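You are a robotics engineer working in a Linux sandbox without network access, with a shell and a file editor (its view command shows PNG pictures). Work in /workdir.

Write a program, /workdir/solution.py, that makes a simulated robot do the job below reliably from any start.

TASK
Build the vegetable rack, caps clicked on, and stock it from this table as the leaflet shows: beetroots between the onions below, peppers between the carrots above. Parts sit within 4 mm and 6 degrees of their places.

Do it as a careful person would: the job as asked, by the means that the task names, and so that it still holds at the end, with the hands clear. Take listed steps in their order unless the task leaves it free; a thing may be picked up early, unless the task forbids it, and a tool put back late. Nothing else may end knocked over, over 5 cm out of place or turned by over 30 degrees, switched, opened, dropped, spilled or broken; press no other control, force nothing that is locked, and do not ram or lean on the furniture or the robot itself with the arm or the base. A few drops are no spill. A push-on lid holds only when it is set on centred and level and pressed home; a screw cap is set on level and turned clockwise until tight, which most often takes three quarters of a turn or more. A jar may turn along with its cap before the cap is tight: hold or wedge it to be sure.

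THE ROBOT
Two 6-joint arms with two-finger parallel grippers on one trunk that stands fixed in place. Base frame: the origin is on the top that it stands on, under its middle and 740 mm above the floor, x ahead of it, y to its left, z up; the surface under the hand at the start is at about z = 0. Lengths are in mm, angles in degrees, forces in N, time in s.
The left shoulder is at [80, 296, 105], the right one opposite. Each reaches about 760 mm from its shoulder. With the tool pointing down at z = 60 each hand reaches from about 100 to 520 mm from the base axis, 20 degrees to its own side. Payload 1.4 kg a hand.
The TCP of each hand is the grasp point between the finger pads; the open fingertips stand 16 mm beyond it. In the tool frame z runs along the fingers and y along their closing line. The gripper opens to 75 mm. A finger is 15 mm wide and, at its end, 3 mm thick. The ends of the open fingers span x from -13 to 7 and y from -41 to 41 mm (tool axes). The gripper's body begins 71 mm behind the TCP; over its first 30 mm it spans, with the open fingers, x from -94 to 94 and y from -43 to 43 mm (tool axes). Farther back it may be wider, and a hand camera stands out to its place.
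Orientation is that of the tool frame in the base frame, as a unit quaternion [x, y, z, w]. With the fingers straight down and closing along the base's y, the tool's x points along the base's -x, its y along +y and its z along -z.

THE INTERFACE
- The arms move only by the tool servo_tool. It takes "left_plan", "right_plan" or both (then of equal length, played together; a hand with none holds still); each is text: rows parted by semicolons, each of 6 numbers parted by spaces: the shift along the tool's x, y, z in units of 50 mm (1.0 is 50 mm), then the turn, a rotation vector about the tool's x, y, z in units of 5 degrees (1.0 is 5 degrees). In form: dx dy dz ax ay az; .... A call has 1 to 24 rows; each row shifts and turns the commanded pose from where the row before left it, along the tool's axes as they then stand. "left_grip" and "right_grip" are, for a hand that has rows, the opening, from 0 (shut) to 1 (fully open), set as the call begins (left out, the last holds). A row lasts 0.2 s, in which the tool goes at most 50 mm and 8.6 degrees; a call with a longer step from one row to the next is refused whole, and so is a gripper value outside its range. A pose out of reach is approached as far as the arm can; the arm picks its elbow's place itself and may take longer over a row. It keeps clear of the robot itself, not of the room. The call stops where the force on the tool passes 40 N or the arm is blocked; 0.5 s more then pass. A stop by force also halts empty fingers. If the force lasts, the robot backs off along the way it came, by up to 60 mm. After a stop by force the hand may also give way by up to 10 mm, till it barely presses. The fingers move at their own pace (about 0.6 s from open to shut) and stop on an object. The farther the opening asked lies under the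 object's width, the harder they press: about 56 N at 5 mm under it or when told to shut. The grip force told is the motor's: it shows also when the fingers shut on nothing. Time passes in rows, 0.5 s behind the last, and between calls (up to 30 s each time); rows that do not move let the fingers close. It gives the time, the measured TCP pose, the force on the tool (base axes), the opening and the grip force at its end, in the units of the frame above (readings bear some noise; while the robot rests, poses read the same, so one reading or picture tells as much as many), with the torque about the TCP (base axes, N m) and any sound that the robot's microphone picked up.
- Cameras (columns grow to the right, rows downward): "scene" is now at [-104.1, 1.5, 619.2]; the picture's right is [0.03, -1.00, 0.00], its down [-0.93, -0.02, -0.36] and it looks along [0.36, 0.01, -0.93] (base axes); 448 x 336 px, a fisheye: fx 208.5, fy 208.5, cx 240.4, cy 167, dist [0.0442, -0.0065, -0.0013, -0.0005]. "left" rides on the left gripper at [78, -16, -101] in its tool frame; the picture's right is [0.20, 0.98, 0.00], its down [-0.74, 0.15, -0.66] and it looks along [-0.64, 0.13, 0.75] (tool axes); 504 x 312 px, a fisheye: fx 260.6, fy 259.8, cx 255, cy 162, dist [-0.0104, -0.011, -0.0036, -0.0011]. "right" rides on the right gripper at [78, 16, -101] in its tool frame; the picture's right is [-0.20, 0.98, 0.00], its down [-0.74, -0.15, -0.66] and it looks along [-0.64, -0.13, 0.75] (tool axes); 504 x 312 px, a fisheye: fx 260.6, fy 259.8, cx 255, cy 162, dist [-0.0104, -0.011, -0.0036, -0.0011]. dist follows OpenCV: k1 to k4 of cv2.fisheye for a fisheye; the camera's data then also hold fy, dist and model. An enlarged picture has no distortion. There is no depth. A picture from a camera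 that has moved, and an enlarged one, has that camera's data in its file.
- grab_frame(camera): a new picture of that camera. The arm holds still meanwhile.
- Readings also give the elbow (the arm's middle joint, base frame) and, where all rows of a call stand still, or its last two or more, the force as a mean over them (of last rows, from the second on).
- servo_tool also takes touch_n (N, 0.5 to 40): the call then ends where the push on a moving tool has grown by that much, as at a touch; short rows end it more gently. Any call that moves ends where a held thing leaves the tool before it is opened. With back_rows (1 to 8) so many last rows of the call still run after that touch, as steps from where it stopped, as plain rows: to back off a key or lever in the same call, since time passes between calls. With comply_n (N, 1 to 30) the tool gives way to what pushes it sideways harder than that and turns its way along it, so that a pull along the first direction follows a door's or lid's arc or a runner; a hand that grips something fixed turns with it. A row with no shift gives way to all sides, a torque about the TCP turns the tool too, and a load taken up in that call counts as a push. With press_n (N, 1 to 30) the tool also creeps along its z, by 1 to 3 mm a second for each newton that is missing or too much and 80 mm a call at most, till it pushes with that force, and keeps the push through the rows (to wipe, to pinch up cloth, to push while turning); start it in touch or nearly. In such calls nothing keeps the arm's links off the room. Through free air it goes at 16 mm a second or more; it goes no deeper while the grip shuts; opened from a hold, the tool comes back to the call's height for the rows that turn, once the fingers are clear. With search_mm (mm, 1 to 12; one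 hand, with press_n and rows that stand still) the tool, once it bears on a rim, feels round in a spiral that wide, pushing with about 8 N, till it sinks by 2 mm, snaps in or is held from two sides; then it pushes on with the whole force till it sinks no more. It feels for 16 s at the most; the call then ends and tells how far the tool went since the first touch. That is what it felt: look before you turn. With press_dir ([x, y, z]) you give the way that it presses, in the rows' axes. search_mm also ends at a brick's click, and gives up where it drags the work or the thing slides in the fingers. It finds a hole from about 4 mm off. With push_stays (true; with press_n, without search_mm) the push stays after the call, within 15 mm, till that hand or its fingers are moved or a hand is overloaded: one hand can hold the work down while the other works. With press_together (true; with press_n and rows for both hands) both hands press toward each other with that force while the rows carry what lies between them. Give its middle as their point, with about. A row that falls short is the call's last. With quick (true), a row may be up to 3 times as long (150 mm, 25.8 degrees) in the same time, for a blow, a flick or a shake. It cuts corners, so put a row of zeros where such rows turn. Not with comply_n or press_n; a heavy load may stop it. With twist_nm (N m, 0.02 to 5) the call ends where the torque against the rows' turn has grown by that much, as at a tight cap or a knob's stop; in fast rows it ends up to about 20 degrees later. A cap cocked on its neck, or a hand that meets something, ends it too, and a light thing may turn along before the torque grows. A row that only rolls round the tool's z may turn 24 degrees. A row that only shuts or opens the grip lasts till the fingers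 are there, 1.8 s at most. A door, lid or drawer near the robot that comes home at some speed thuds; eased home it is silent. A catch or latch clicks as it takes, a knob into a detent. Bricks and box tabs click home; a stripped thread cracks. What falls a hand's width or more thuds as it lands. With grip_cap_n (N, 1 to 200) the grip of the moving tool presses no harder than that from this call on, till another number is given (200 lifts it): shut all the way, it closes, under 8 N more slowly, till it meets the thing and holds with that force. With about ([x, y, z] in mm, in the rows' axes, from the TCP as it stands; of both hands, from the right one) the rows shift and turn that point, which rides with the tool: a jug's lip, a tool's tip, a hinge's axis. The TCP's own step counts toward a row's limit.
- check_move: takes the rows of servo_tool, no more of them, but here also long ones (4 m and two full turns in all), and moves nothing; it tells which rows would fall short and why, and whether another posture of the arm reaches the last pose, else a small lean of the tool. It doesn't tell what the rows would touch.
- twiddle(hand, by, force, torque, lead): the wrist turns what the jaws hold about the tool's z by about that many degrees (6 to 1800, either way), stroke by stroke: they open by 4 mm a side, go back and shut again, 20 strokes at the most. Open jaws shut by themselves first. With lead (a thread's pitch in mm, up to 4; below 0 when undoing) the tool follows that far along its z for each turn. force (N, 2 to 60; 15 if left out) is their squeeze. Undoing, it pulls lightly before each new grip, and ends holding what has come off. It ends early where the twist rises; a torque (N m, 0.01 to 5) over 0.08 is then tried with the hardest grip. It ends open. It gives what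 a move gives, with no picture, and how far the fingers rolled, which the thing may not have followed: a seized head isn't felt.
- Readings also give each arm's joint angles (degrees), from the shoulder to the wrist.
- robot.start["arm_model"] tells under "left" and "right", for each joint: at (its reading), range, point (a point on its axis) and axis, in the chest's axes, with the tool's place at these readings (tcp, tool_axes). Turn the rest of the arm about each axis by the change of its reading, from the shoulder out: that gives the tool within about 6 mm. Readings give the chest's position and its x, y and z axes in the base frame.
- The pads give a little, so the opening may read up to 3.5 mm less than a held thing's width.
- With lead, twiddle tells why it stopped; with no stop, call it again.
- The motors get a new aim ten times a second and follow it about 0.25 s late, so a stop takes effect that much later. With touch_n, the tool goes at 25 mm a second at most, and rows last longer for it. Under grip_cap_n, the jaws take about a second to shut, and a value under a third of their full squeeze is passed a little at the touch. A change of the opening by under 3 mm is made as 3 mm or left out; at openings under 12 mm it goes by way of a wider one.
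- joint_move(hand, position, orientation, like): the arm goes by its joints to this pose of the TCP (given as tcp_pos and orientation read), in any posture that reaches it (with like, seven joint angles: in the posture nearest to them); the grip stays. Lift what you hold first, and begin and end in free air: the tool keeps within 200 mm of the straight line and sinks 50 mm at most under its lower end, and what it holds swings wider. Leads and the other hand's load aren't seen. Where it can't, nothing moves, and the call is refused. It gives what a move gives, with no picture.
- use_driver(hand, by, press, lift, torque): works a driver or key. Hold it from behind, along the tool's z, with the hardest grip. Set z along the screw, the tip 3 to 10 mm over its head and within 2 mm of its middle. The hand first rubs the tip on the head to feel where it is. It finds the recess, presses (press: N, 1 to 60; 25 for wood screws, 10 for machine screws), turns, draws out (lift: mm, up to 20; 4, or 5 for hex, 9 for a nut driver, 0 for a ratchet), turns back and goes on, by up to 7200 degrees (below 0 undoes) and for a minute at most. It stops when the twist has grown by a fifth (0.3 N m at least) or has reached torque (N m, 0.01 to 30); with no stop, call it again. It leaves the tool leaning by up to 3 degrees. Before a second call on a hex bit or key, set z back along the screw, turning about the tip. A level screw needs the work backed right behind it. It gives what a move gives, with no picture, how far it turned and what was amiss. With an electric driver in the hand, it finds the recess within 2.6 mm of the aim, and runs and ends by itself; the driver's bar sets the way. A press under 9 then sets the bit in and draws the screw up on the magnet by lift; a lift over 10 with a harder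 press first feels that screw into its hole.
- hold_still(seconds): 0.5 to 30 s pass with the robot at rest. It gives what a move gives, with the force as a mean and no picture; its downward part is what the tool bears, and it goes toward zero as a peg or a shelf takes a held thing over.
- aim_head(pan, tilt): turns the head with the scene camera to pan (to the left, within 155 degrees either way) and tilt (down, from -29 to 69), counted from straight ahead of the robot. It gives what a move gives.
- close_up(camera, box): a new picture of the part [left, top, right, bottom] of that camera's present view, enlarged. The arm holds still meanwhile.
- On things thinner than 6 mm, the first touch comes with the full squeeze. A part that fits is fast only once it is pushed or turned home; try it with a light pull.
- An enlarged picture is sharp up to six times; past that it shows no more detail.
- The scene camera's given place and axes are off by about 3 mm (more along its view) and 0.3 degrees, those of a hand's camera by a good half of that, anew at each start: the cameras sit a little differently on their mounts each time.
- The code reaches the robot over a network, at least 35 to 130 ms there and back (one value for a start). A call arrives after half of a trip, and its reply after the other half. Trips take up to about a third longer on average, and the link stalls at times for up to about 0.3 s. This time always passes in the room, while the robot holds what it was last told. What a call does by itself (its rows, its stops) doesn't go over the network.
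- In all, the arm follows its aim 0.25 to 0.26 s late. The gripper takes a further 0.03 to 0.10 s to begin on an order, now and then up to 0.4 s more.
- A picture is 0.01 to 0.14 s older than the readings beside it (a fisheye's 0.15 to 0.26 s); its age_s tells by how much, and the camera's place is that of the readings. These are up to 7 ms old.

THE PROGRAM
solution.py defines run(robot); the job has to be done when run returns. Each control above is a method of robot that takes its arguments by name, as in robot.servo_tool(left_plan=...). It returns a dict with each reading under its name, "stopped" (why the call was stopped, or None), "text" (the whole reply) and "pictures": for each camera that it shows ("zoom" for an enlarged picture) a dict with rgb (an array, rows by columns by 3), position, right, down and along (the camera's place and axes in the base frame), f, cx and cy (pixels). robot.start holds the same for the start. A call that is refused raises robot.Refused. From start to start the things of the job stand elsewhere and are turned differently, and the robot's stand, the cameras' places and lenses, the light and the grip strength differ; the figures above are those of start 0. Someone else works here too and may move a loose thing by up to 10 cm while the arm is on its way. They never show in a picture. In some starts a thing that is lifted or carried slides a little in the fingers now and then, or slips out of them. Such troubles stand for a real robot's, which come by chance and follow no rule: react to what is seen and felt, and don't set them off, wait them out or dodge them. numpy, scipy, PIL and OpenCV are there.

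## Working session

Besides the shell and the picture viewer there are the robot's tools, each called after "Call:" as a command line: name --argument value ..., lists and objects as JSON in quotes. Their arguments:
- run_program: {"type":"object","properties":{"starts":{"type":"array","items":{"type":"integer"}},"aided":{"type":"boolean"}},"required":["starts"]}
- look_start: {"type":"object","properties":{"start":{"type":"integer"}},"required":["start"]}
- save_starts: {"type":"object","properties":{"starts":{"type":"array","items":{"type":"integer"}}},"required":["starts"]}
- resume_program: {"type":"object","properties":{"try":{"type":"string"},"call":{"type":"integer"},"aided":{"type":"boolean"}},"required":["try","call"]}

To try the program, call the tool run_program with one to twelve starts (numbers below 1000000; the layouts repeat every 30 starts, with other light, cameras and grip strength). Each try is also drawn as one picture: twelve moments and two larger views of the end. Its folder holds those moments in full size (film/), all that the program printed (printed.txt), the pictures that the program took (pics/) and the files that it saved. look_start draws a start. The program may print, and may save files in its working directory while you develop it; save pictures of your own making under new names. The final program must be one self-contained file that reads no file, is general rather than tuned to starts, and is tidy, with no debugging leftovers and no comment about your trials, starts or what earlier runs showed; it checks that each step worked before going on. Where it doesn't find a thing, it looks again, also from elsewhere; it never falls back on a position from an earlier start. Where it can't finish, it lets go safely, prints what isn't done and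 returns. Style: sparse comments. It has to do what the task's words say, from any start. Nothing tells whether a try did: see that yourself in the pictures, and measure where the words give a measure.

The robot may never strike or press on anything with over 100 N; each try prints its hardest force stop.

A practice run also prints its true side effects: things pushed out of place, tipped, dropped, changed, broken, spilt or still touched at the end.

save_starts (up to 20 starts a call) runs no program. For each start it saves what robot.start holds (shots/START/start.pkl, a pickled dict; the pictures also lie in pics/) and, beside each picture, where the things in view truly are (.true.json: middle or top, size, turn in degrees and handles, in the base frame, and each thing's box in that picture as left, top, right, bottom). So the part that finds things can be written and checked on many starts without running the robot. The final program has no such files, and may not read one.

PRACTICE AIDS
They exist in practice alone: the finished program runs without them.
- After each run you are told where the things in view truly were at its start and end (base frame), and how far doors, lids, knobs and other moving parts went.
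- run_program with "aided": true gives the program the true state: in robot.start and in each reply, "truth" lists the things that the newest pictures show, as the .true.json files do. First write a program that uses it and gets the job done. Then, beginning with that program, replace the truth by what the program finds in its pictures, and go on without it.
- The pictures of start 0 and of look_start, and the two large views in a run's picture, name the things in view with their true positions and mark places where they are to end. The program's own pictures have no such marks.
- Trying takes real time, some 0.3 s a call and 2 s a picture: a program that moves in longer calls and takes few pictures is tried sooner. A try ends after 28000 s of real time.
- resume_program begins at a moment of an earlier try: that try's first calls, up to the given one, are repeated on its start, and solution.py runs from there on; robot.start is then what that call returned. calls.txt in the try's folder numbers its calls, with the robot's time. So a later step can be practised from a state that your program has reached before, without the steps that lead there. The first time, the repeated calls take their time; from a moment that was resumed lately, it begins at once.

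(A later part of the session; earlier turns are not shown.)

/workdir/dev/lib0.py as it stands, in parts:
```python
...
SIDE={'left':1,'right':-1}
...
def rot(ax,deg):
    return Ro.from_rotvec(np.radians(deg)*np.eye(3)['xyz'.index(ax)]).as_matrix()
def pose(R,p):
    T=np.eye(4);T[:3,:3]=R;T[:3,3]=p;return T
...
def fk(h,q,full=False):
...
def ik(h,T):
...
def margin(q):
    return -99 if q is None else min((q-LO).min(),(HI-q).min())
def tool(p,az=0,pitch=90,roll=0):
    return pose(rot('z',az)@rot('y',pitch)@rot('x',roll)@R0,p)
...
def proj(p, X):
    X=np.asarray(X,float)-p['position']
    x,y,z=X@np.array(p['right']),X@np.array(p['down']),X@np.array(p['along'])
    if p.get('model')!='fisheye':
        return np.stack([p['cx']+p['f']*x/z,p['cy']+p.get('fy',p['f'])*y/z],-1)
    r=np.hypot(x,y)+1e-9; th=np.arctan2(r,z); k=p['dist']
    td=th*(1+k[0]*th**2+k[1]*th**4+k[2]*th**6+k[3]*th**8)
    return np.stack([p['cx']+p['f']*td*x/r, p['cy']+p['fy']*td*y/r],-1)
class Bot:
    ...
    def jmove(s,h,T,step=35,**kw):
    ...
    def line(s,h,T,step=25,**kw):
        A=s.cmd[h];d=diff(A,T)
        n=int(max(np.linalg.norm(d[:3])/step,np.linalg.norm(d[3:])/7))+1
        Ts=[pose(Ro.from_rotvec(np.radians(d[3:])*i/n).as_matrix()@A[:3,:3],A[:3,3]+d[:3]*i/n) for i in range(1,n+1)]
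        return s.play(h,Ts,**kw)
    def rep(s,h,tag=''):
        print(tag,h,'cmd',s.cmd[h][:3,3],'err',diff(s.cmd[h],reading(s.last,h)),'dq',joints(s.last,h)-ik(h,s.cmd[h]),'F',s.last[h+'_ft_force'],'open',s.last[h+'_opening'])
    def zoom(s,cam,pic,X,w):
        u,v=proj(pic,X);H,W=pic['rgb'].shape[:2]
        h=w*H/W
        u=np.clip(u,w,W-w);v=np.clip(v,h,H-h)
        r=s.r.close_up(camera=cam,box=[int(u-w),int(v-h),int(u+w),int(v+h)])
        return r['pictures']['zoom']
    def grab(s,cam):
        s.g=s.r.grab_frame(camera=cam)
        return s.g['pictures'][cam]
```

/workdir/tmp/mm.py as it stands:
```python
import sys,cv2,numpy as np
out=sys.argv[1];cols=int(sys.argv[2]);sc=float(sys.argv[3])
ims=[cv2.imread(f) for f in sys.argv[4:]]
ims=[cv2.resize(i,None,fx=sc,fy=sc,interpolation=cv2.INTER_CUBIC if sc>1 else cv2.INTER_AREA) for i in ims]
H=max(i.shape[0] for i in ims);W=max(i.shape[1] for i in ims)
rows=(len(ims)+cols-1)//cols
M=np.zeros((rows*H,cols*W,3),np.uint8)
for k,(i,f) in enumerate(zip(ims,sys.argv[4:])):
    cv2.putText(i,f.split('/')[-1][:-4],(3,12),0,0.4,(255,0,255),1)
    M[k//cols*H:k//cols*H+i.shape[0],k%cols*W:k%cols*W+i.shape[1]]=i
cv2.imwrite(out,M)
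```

View /workdir/tmp/a.png

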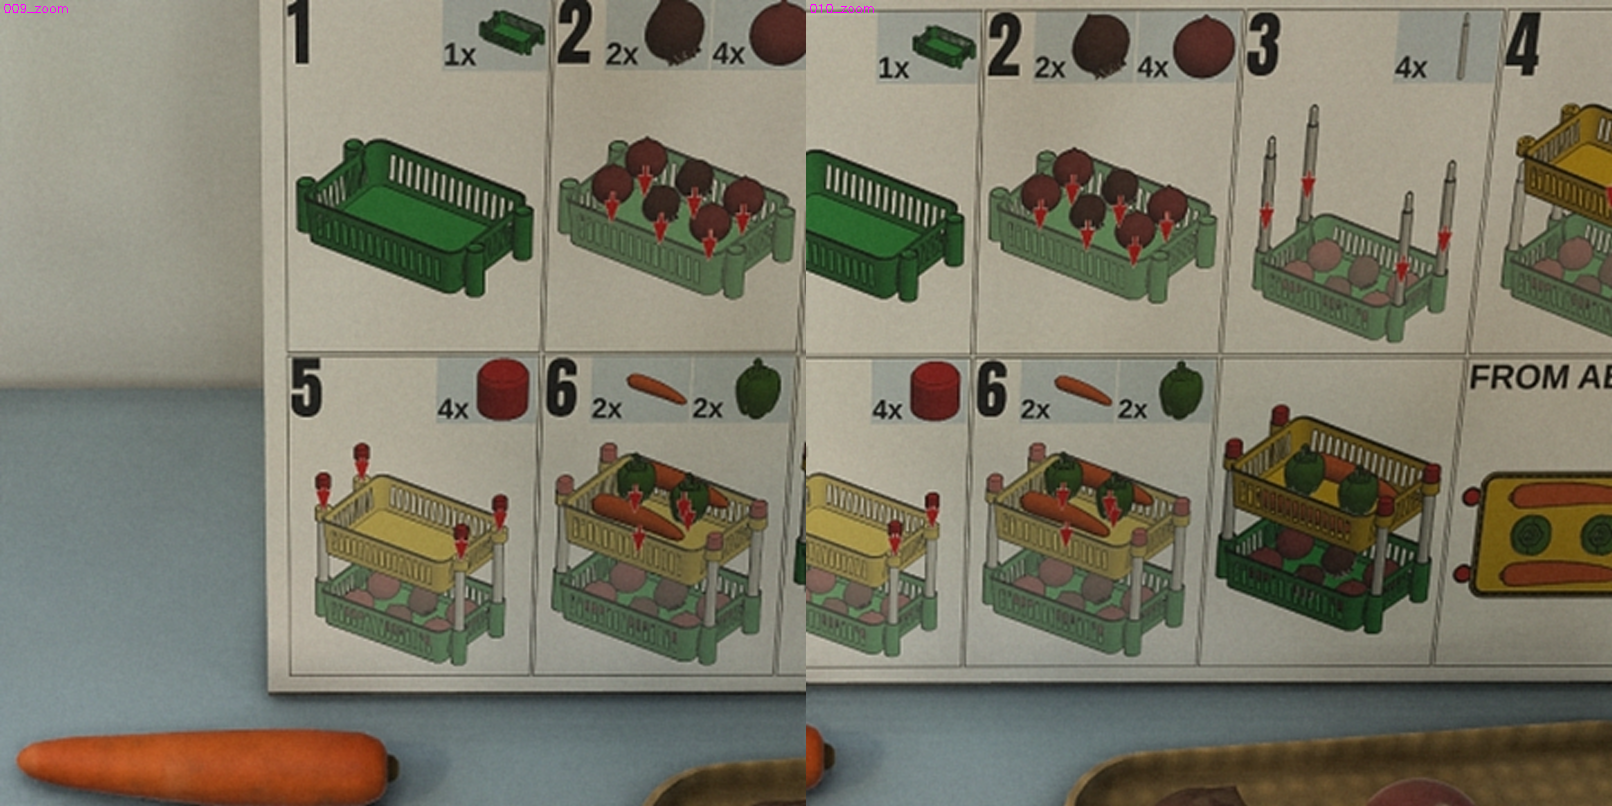

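View /workdir/tmp/b.png

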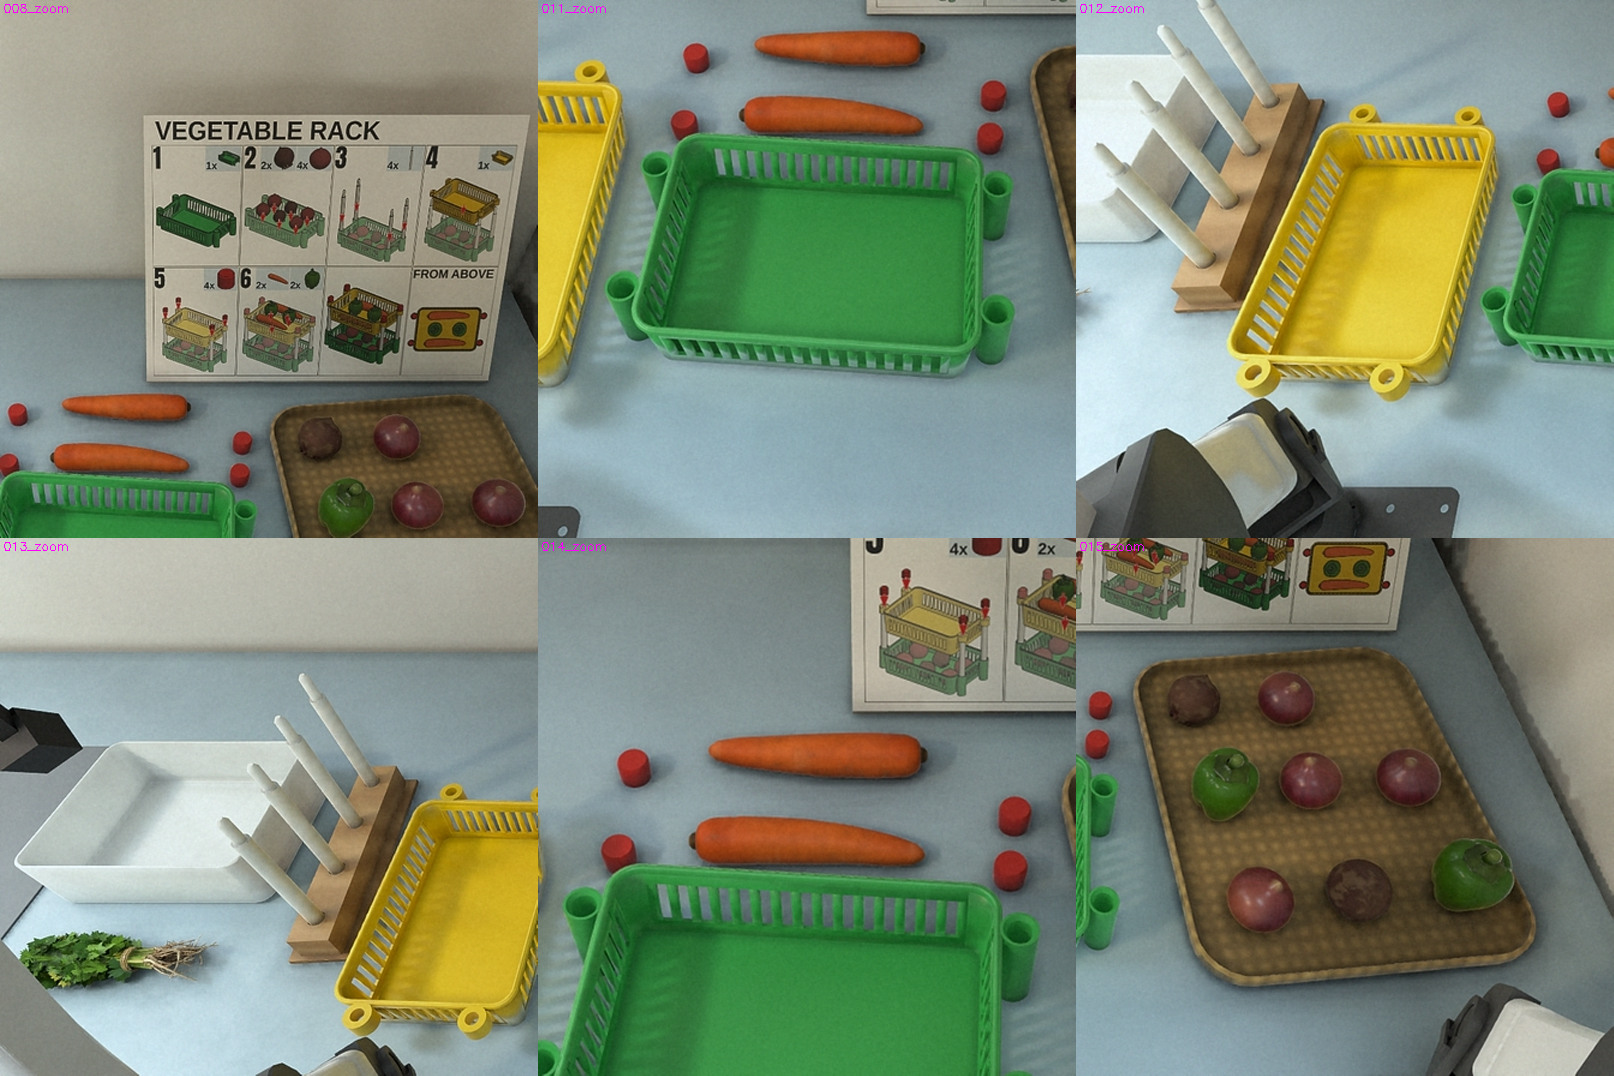

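```bash
cd /workdir
cat > dev/e2.py <<'E'
LOG=[]
def snap(b,h,zooms=(),scene=None):
    p=b.grab(h);rec=dict(h=h,r={k:v for k,v in b.g.items() if k!='pictures'},last={k:v for k,v in b.last.items() if k!='pictures'},cmd=b.cmd[h].copy(),pic=p,z=[])
    for X,w in zooms: rec['z'].append(b.zoom(h,p,X,w))
    if scene is not None:
        rec['s']=b.zoom('scene',scene,(b.cmd[h]@[0,0,-70,1])[:3],70)
    LOG.append(rec)
def run(robot):
    b=Bot(robot)
    for h in SIDE:
        b.line(h,tool(b.cmd[h][:3,3]+[0,0,140],0,50))
        b.jmove(h,fk(h,[-35,-30,70,60,90,0]))
    robot.aim_head(pan=0,tilt=55)
    p=b.grab('scene')
    S=[p]
    for X,w in (((259,55,30),44),((259,-30,30),36),((259,140,30),36),((283,299,30),44),((200,299,30),30),((370,299,30),30),((300,450,100),36),((420,450,100),36),((560,-200,120),34)):
        S.append(b.zoom('scene',p,X,w))
    h='right';G=np.array([259,55,40.])
    def view(h,tgt,az,pitch,d,roll=0):
        T=tool([0,0,0],az,pitch,roll)
        c=T[:3,:3]@[78,0,-101];a=T[:3,:3]@[-0.8*0.64,0,0.86]
        T[:3,3]=tgt-d*a/np.linalg.norm(a)-c
        return T
    for az,pitch,d,roll in ((60,70,280,0),(60,85,240,0),(30,80,250,0),(90,80,250,0),(60,60,330,0),(60,60,300,70),(60,60,300,-70),(0,85,240,0),(120,60,280,-100),(45,70,260,30),(60,70,280,0)):
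        T=view(h,G,az,pitch,d,roll);q=ik(h,T);print(az,pitch,d,roll,T[:3,3],q)
        if margin(q)<1 or T[2,3]<100:continue
        b.jmove(h,T);b.rep(h);snap(b,h,[(G+[50,-127,20],42),(G+[-50,-127,20],42)] if len(LOG)<2 else [],p)
    b.jmove(h,tool([400,-120,200],20,60));snap(b,h,[((560,-110,160),90),((560,-220,80),90),((560,-220,160),90),((560,-110,80),90)])
    b.jmove(h,fk(h,[-35,-30,70,60,90,0]))
    h='left'
    for az,pitch,d,roll in ((-50,70,280,0),(-50,85,240,0),(-20,80,250,0),(-80,80,250,0),(-50,60,330,0),(-50,60,300,70),(-50,60,300,-70),(-45,70,260,-30)):
        T=view(h,G,az,pitch,d,roll);q=ik(h,T);print(az,pitch,d,roll,T[:3,3],q)
        if margin(q)<1 or T[2,3]<100:continue
        b.jmove(h,T);b.rep(h);snap(b,h,[],p)
    b.jmove(h,tool([330,299,170],0,85));snap(b,h,[((410,250,60),42),((410,350,60),42)],p)
    b.jmove(h,tool([330,299,170],20,60));snap(b,h,[((448,456,180),42),((388,453,180),42)],p)
    b.jmove(h,tool([330,299,150],20,75));snap(b,h,[((448,456,40),60)],p)
    pickle.dump((S,LOG),open('e2.pkl','wb'))
E
cat dev/lib0.py dev/e2.py > solution.py
```

```text
(no output)
```

Call:
run_program --starts '[6]'

```text
start 6: the program ran to its end; ended at 71 s after 94 calls; force stops 0; side effects: none; picture: runs/006_start6/film.png
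truly, at the start (base frame, mm): green basket middle [259.0, 55.0, 31.0], turned -94.0 degrees; yellow basket middle [283.0, 299.0, 31.0], turned -2.0 degrees; rack post middle [268.0, 447.0, 101.0], turned -87.0 degrees; rack post middle [328.0, 450.0, 101.0], turned -87.0 degrees; rack post middle [388.0, 453.0, 101.0], turned -87.0 degrees; rack post middle [448.0, 456.0, 101.0], turned -87.0 degrees; red onion middle [219.0, -194.0, 29.0], turned -84.0 degrees; red onion middle [330.0, -256.0, 29.0], turned 76.0 degrees; red onion middle [333.0, -341.0, 29.0], turned 116.0 degrees; red onion middle [419.0, -254.0, 29.0], turned -164.0 degrees; beetroot middle [227.0, -272.0, 27.0], turned -45.0 degrees; beetroot middle [419.0, -169.0, 27.0], turned 155.0 degrees; green pepper middle [234.0, -358.0, 42.0], turned -5.0 degrees; green pepper middle [319.0, -180.0, 42.0], turned 35.0 degrees; carrot middle [398.0, 51.0, 14.0], turned -93.0 degrees; carrot middle [479.0, 52.0, 14.0], turned 85.0 degrees
truly, at the end (base frame, mm): green basket middle [259.0, 55.0, 31.0], turned -94.0 degrees; yellow basket middle [283.0, 299.0, 31.0], turned -2.0 degrees; rack post middle [268.0, 447.0, 101.0], turned -87.0 degrees; rack post middle [328.0, 450.0, 101.0], turned -87.0 degrees; rack post middle [388.0, 453.0, 101.0], turned -87.0 degrees; rack post middle [448.0, 456.0, 101.0], turned -87.0 degrees; red onion middle [219.0, -194.0, 29.0], turned -84.0 degrees; red onion middle [330.0, -256.0, 29.0], turned 76.0 degrees; red onion middle [333.0, -341.0, 29.0], turned 116.0 degrees; red onion middle [419.0, -254.0, 29.0], turned -164.0 degrees; beetroot middle [227.0, -272.0, 27.0], turned -45.0 degrees; beetroot middle [419.0, -169.0, 27.0], turned 155.0 degrees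; green pepper middle [234.0, -358.0, 42.0], turned -5.0 degrees; green pepper middle [319.0, -180.0, 42.0], turned 35.0 degrees; carrot middle [398.0, 51.0, 14.0], turned -93.0 degrees; carrot middle [479.0, 52.0, 14.0], turned 85.0 degrees
5 84.71 94.49 63.73]
 right cmd [205.23  55.   140.92] err [ 0.77 -0.4  -0.02  0.46  0.07  0.02] dq [-0.32 -0.43  0.75 -0.71 -0.29 -0.23] F [0.8, 1.1, 1.7] open 75.0
120 60 280 -100 [344.63  35.17 166.55] [  38.92   21.86   74.97   78.06   60.4  -179.73]
45 70 260 30 [178.3   13.19 138.73] [67.18  2.4  99.23 59.75 97.42 50.96]
 right cmd [178.3   13.19 138.73] err [ 1.3   0.61 -4.13 -0.34  0.69 -0.51] dq [-0.38  0.7   0.07 -0.25 -0.42  0.24] F [2.5, 4.8, 1.5] open 75.0
60 70 280 0 [204.48 -39.43 148.86] [ 61.05  -3.09 102.06  61.04  90.36   0.98]
 right cmd [204.48 -39.43 148.86] err [ 1.82  2.93 -1.16  0.23 -0.44 -0.46] dq [ 0.25  0.39 -0.06 -0.74  0.54  0.52] F [2.4, 5.2, 3.1] open 75.0
-50 70 280 0 [188.91 138.53 148.86] [ 51.51 -22.96 117.22  65.75  90.52   1.42]
 left cmd [188.91 138.53 148.86] err [ 3.09 -3.33  3.94 -0.9  -0.69 -0.06] dq [-0.21 -0.04 -0.72 -0.55 -0.12 -0.22] F [2.7, 0.4, 2.8] open 75.0
-50 85 240 0 [224.44  96.19 140.92] [50.99  2.82 97.43 74.75 90.09  0.99]
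 left cmd [224.44  96.19 140.92] err [-1.24  3.01 -1.42 -0.02 -0.42  0.17] dq [ 0.01 -0.92  1.27 -0.65  0.31  0.11] F [-2.4, 2.2, -2.5] open 75.0
-20 80 250 0 [194.26  78.56 143.42] [ 56.85  -2.49 101.85  72.61  95.98  36.43]
 left cmd [194.26  78.56 143.42] err [ 0.54 -0.16 -1.12  0.12  0.42 -0.35] dq [-0.25  0.49 -0.15  0.09 -0.38 -0.63] F [1.4, -2.3, 1.4] open 75.0
-80 80 250 0 [247.04 122.85 143.42] [ 45.28  -2.77 102.12  72.4   84.32 -34.31]
 left cmd [247.04 122.85 143.42] err [-0.24 -0.25 -1.02  0.64 -0.09  0.44] dq [ 0.32  0.37 -0.12  0.    0.58  0.71] F [-1.6, -0.3, -1.1] open 75.0
-50 60 330 0 [149.78 185.17 152.69] [ 52.87 -46.05 127.79  68.29  91.43   2.48]
 left cmd [149.78 185.17 152.69] err [-0.18 -2.47  0.81  0.07  0.11 -0.38] dq [ 0.83  0.65 -0.39 -0.09  0.27  0.42] F [0.4, 1.3, 1.6] open 75.0
-50 60 300 70 [248.57 177.76 162.87] [ 40.38 -35.91 125.93  60.32  85.21 -78.35]
 left cmd [248.57 177.76 162.87] err [-1.47  3.44 -3.27  0.76  0.52  0.31] dq [-0.28 -0.09  0.47  0.58  0.19 -0.05] F [-2.0, -1.4, 1.8] open 75.0
-50 60 300 -70 [139.92  86.59 162.87] [ 63.45 -35.35 125.68  60.36  96.68  81.7 ]
 left cmd [139.92  86.59 162.87] err [-1.22  1.61 -3.87  0.61  0.29 -0.43] dq [-0.05  0.05  0.62 -0.06 -0.28 -0.3 ] F [0.3, 0.6, -2.1] open 75.0
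-45 70 260 -30 [178.3   96.81 138.73] [ 55.45 -19.1  117.57  61.83  93.56  39.83]
 left cmd [178.3   96.81 138.73] err [-0.2   1.89 -2.93  0.13 -0.23  0.35] dq [ 0.05 -0.5   0.93 -0.53  0.34  0.17] F [-1.8, 2.0, -3.7] open 75.0
```

```bash
cd /workdir; ls runs runs/006*/ ; ls runs/006*/pics | grep png | tr '\n' ' '
```

```text
runs:
002_start1
004_start6
005_start6
006_start6

runs/006_start6/:
calls.txt
e2.pkl
film
film.png
pics
printed.txt
solution.py
000_left.png 000_right.png 000_scene.png 007_scene.png 008_zoom.png 009_zoom.png 010_zoom.png 011_zoom.png 012_zoom.png 013_zoom.png 014_zoom.png 015_zoom.png 016_zoom.png 018_right.png 020_zoom.png 021_zoom.png 022_zoom.png 024_right.png 025_zoom.png 026_zoom.png 027_zoom.png 029_right.png 030_zoom.png 033_right.png 034_zoom.png 036_right.png 037_zoom.png 039_right.png 040_zoom.png 043_right.png 044_zoom.png 046_right.png 047_zoom.png 050_right.png 051_zoom.png 053_right.png 054_zoom.png 056_right.png 057_zoom.png 058_zoom.png 059_zoom.png 060_zoom.png 064_left.png 065_zoom.png 068_left.png 069_zoom.png 071_left.png 072_zoom.png 074_left.png 075_zoom.png 078_left.png 079_zoom.png 081_left.png 082_zoom.png 085_left.png 086_zoom.png 088_left.png 089_zoom.png 091_left.png 092_zoom.png 093_zoom.png 094_zoom.png 097_left.png 098_zoom.png 099_zoom.png 100_zoom.png 102_left.png 103_zoom.png 104_zoom.png 
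```

```bash
cd /workdir; P=runs/006_start6/pics; python3 tmp/mm.py tmp/a.png 4 1.0 $P/009_zoom.png $P/012_zoom.png $P/014_zoom.png $P/016_zoom.png $P/020_zoom.png $P/025_zoom.png $P/092_zoom.png $P/098_zoom.png $P/018_right.png $P/024_right.png $P/097_left.png $P/103_zoom.png;  python3 tmp/mm.py tmp/b.png 4 1.0 $P/057_zoom.png $P/058_zoom.png $P/059_zoom.png $P/060_zoom.png $P/022_zoom.png $P/034_zoom.png $P/040_zoom.png $P/044_zoom.png
```

```text
(no output)
```

View /workdir/tmp/a.png

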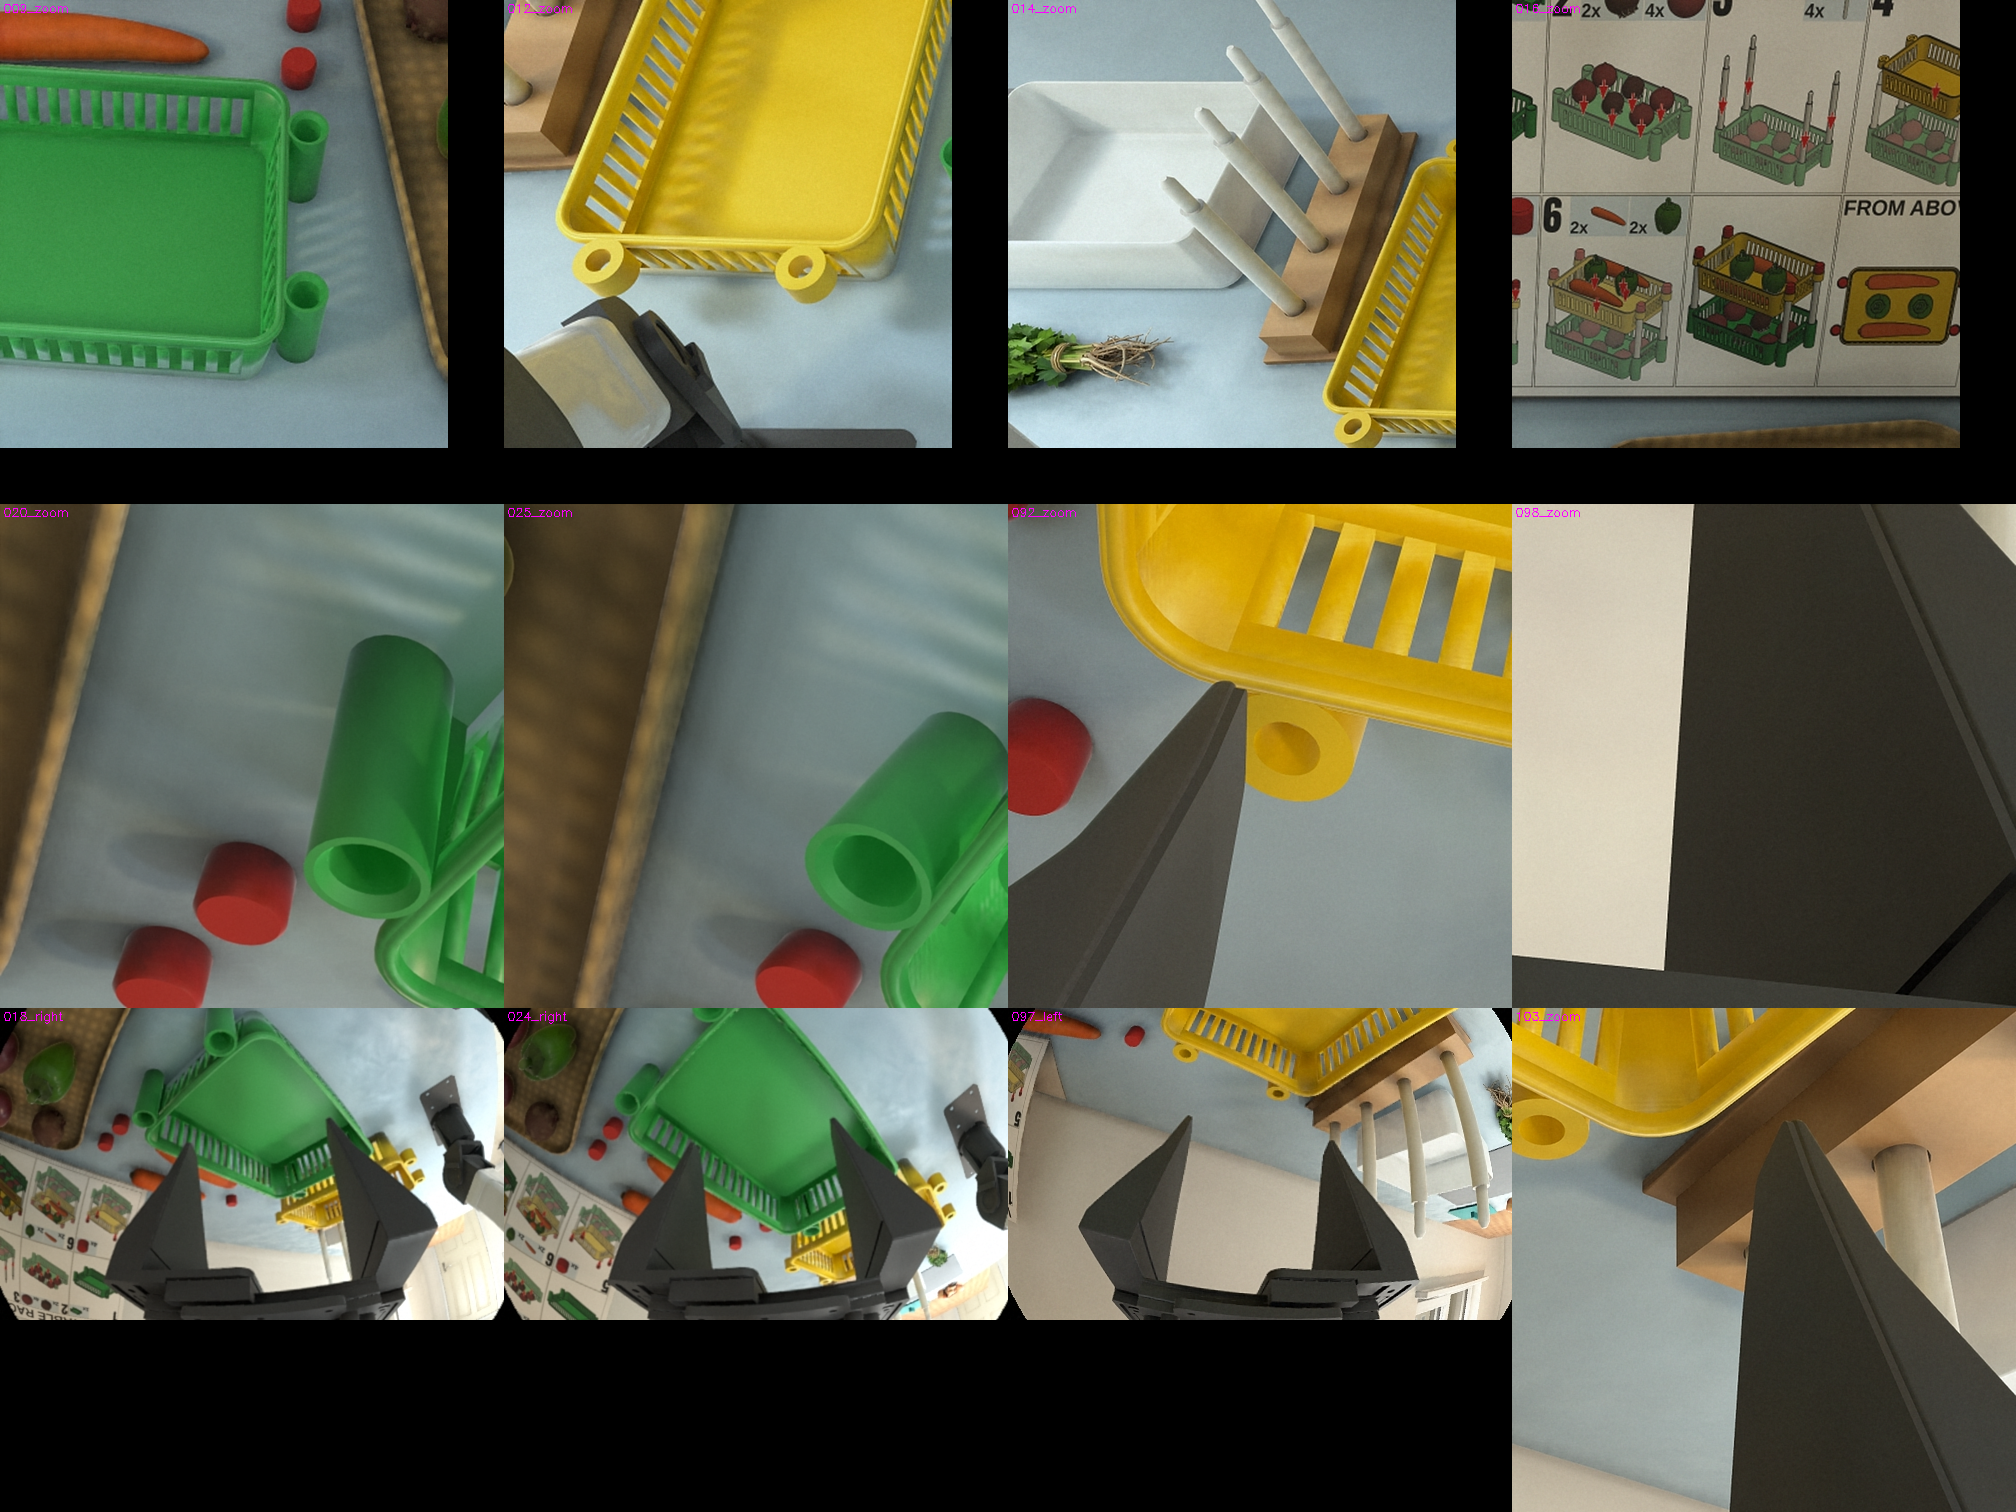

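View /workdir/tmp/b.png

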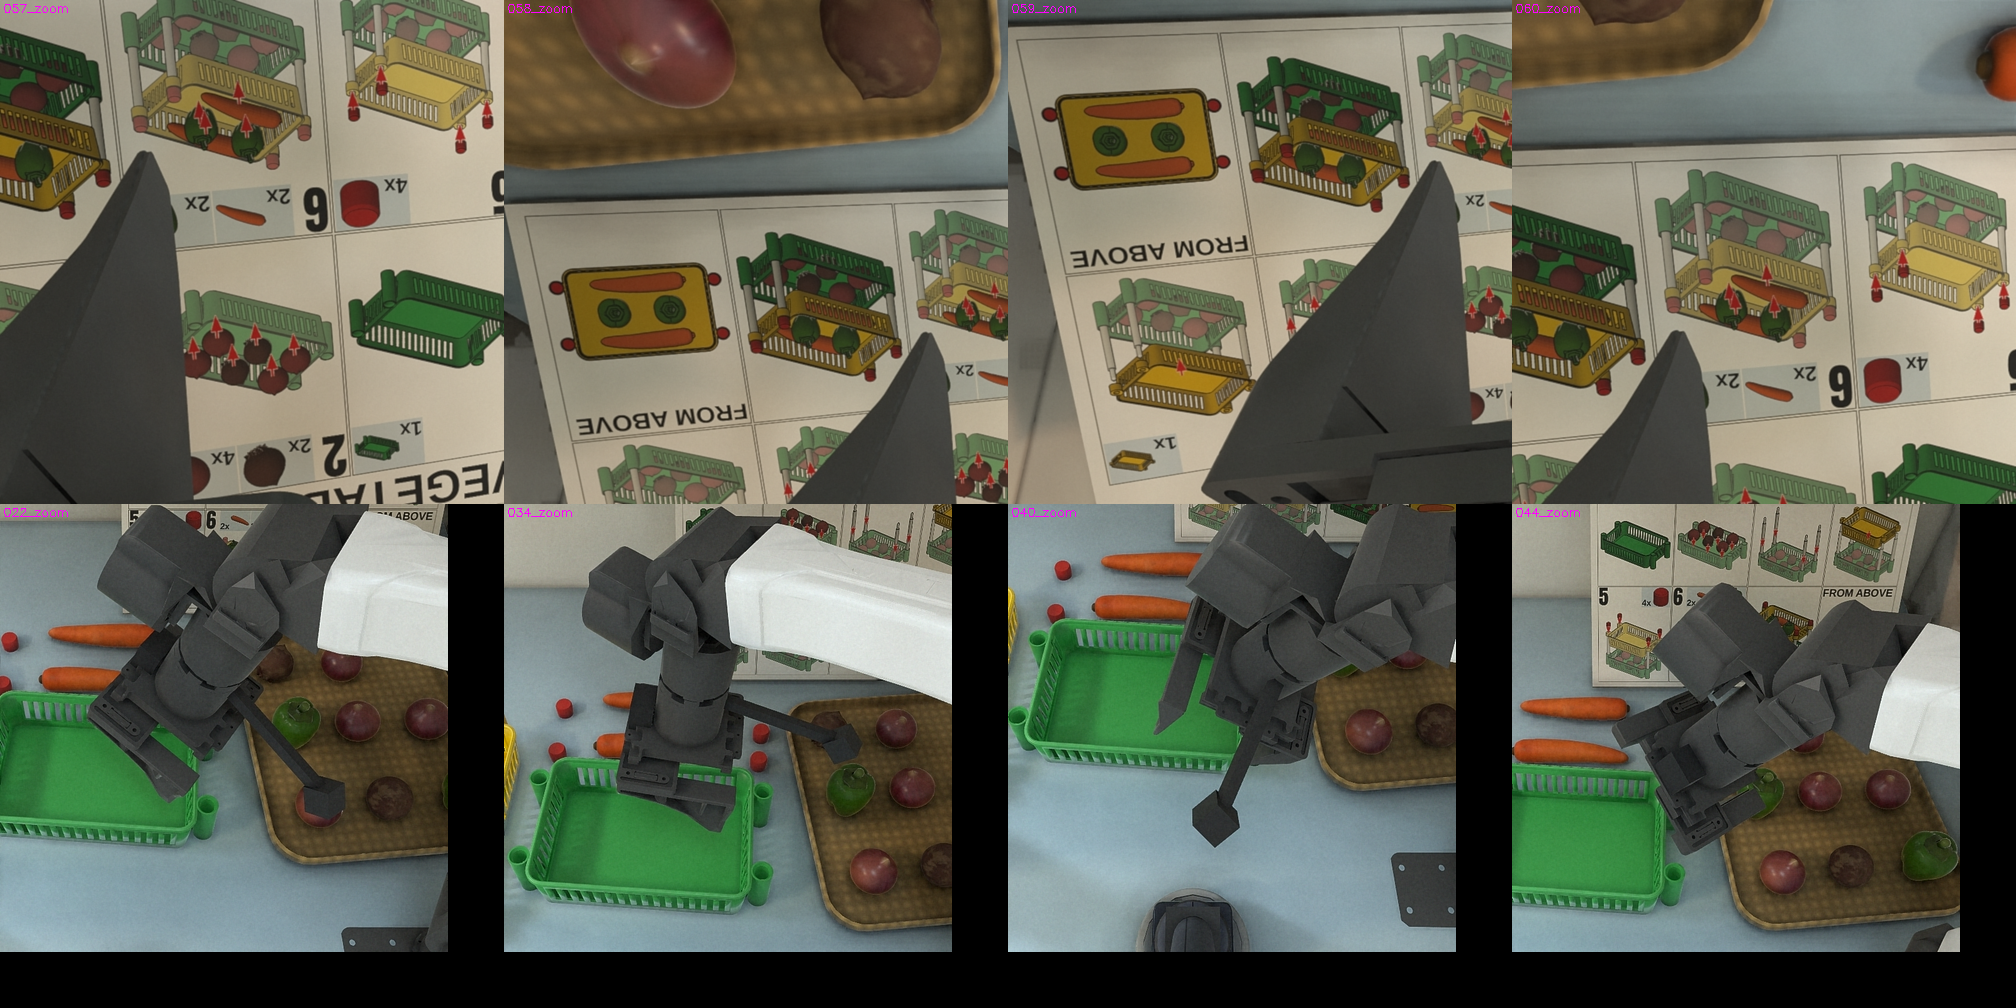

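```bash
cd /workdir; cat > tmp/rect.py <<'E'
import sys;sys.path.insert(0,'dev')
from lib0 import *
S,LOG=pickle.load(open('runs/006_start6/e2.pkl','rb'))
def rect(p,T,x0,x1,y0,y1,s=4,grid=10):
    xs=np.arange(x0,x1,1/s);ys=np.arange(y1,y0,-1/s)
    X,Y=np.meshgrid(xs,ys);P=np.stack([X,Y,0*X],-1)@T[:3,:3].T+T[:3,3]
    uv=proj(p,P).astype(np.float32)
    im=cv2.remap(p['rgb'][:,:,::-1],uv[...,0],uv[...,1],cv2.INTER_CUBIC)
    im=np.ascontiguousarray(im)
    for x in range(int(np.ceil(x0/grid)*grid),int(x1),grid):
        for y in range(int(np.ceil(y0/grid)*grid),int(y1),grid):
            cv2.circle(im,(int((x-x0)*s),int((y1-y)*s)),2 if x%50==0 and y%50==0 else 1,(255,0,255) if x%50==0 or y%50==0 else (0,0,0),-1)
    return im
if __name__=='__main__':
    G=pose(rot('z',-94),[259,55,0]);Y=pose(rot('z',-2),[283,299,0])
    a=rect(S[1],G@pose(np.eye(3),[0,0,61]),-150,150,-100,100,3.3)
    b=rect(S[4],Y@pose(np.eye(3),[0,0,61]),-150,150,-100,100,3.3)
    c=rect(S[1],G@pose(rot('x',82),[0,68,0]),-150,150,-20,80,3.3)
    d=rect(S[4],Y@pose(rot('x',82),[0,68,0]),-150,150,-20,80,3.3)
    cv2.imwrite('tmp/a.png',np.vstack([np.hstack([a,b]),np.hstack([c,d])]))
E
python3 tmp/rect.py
```

```text
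(no output)
```

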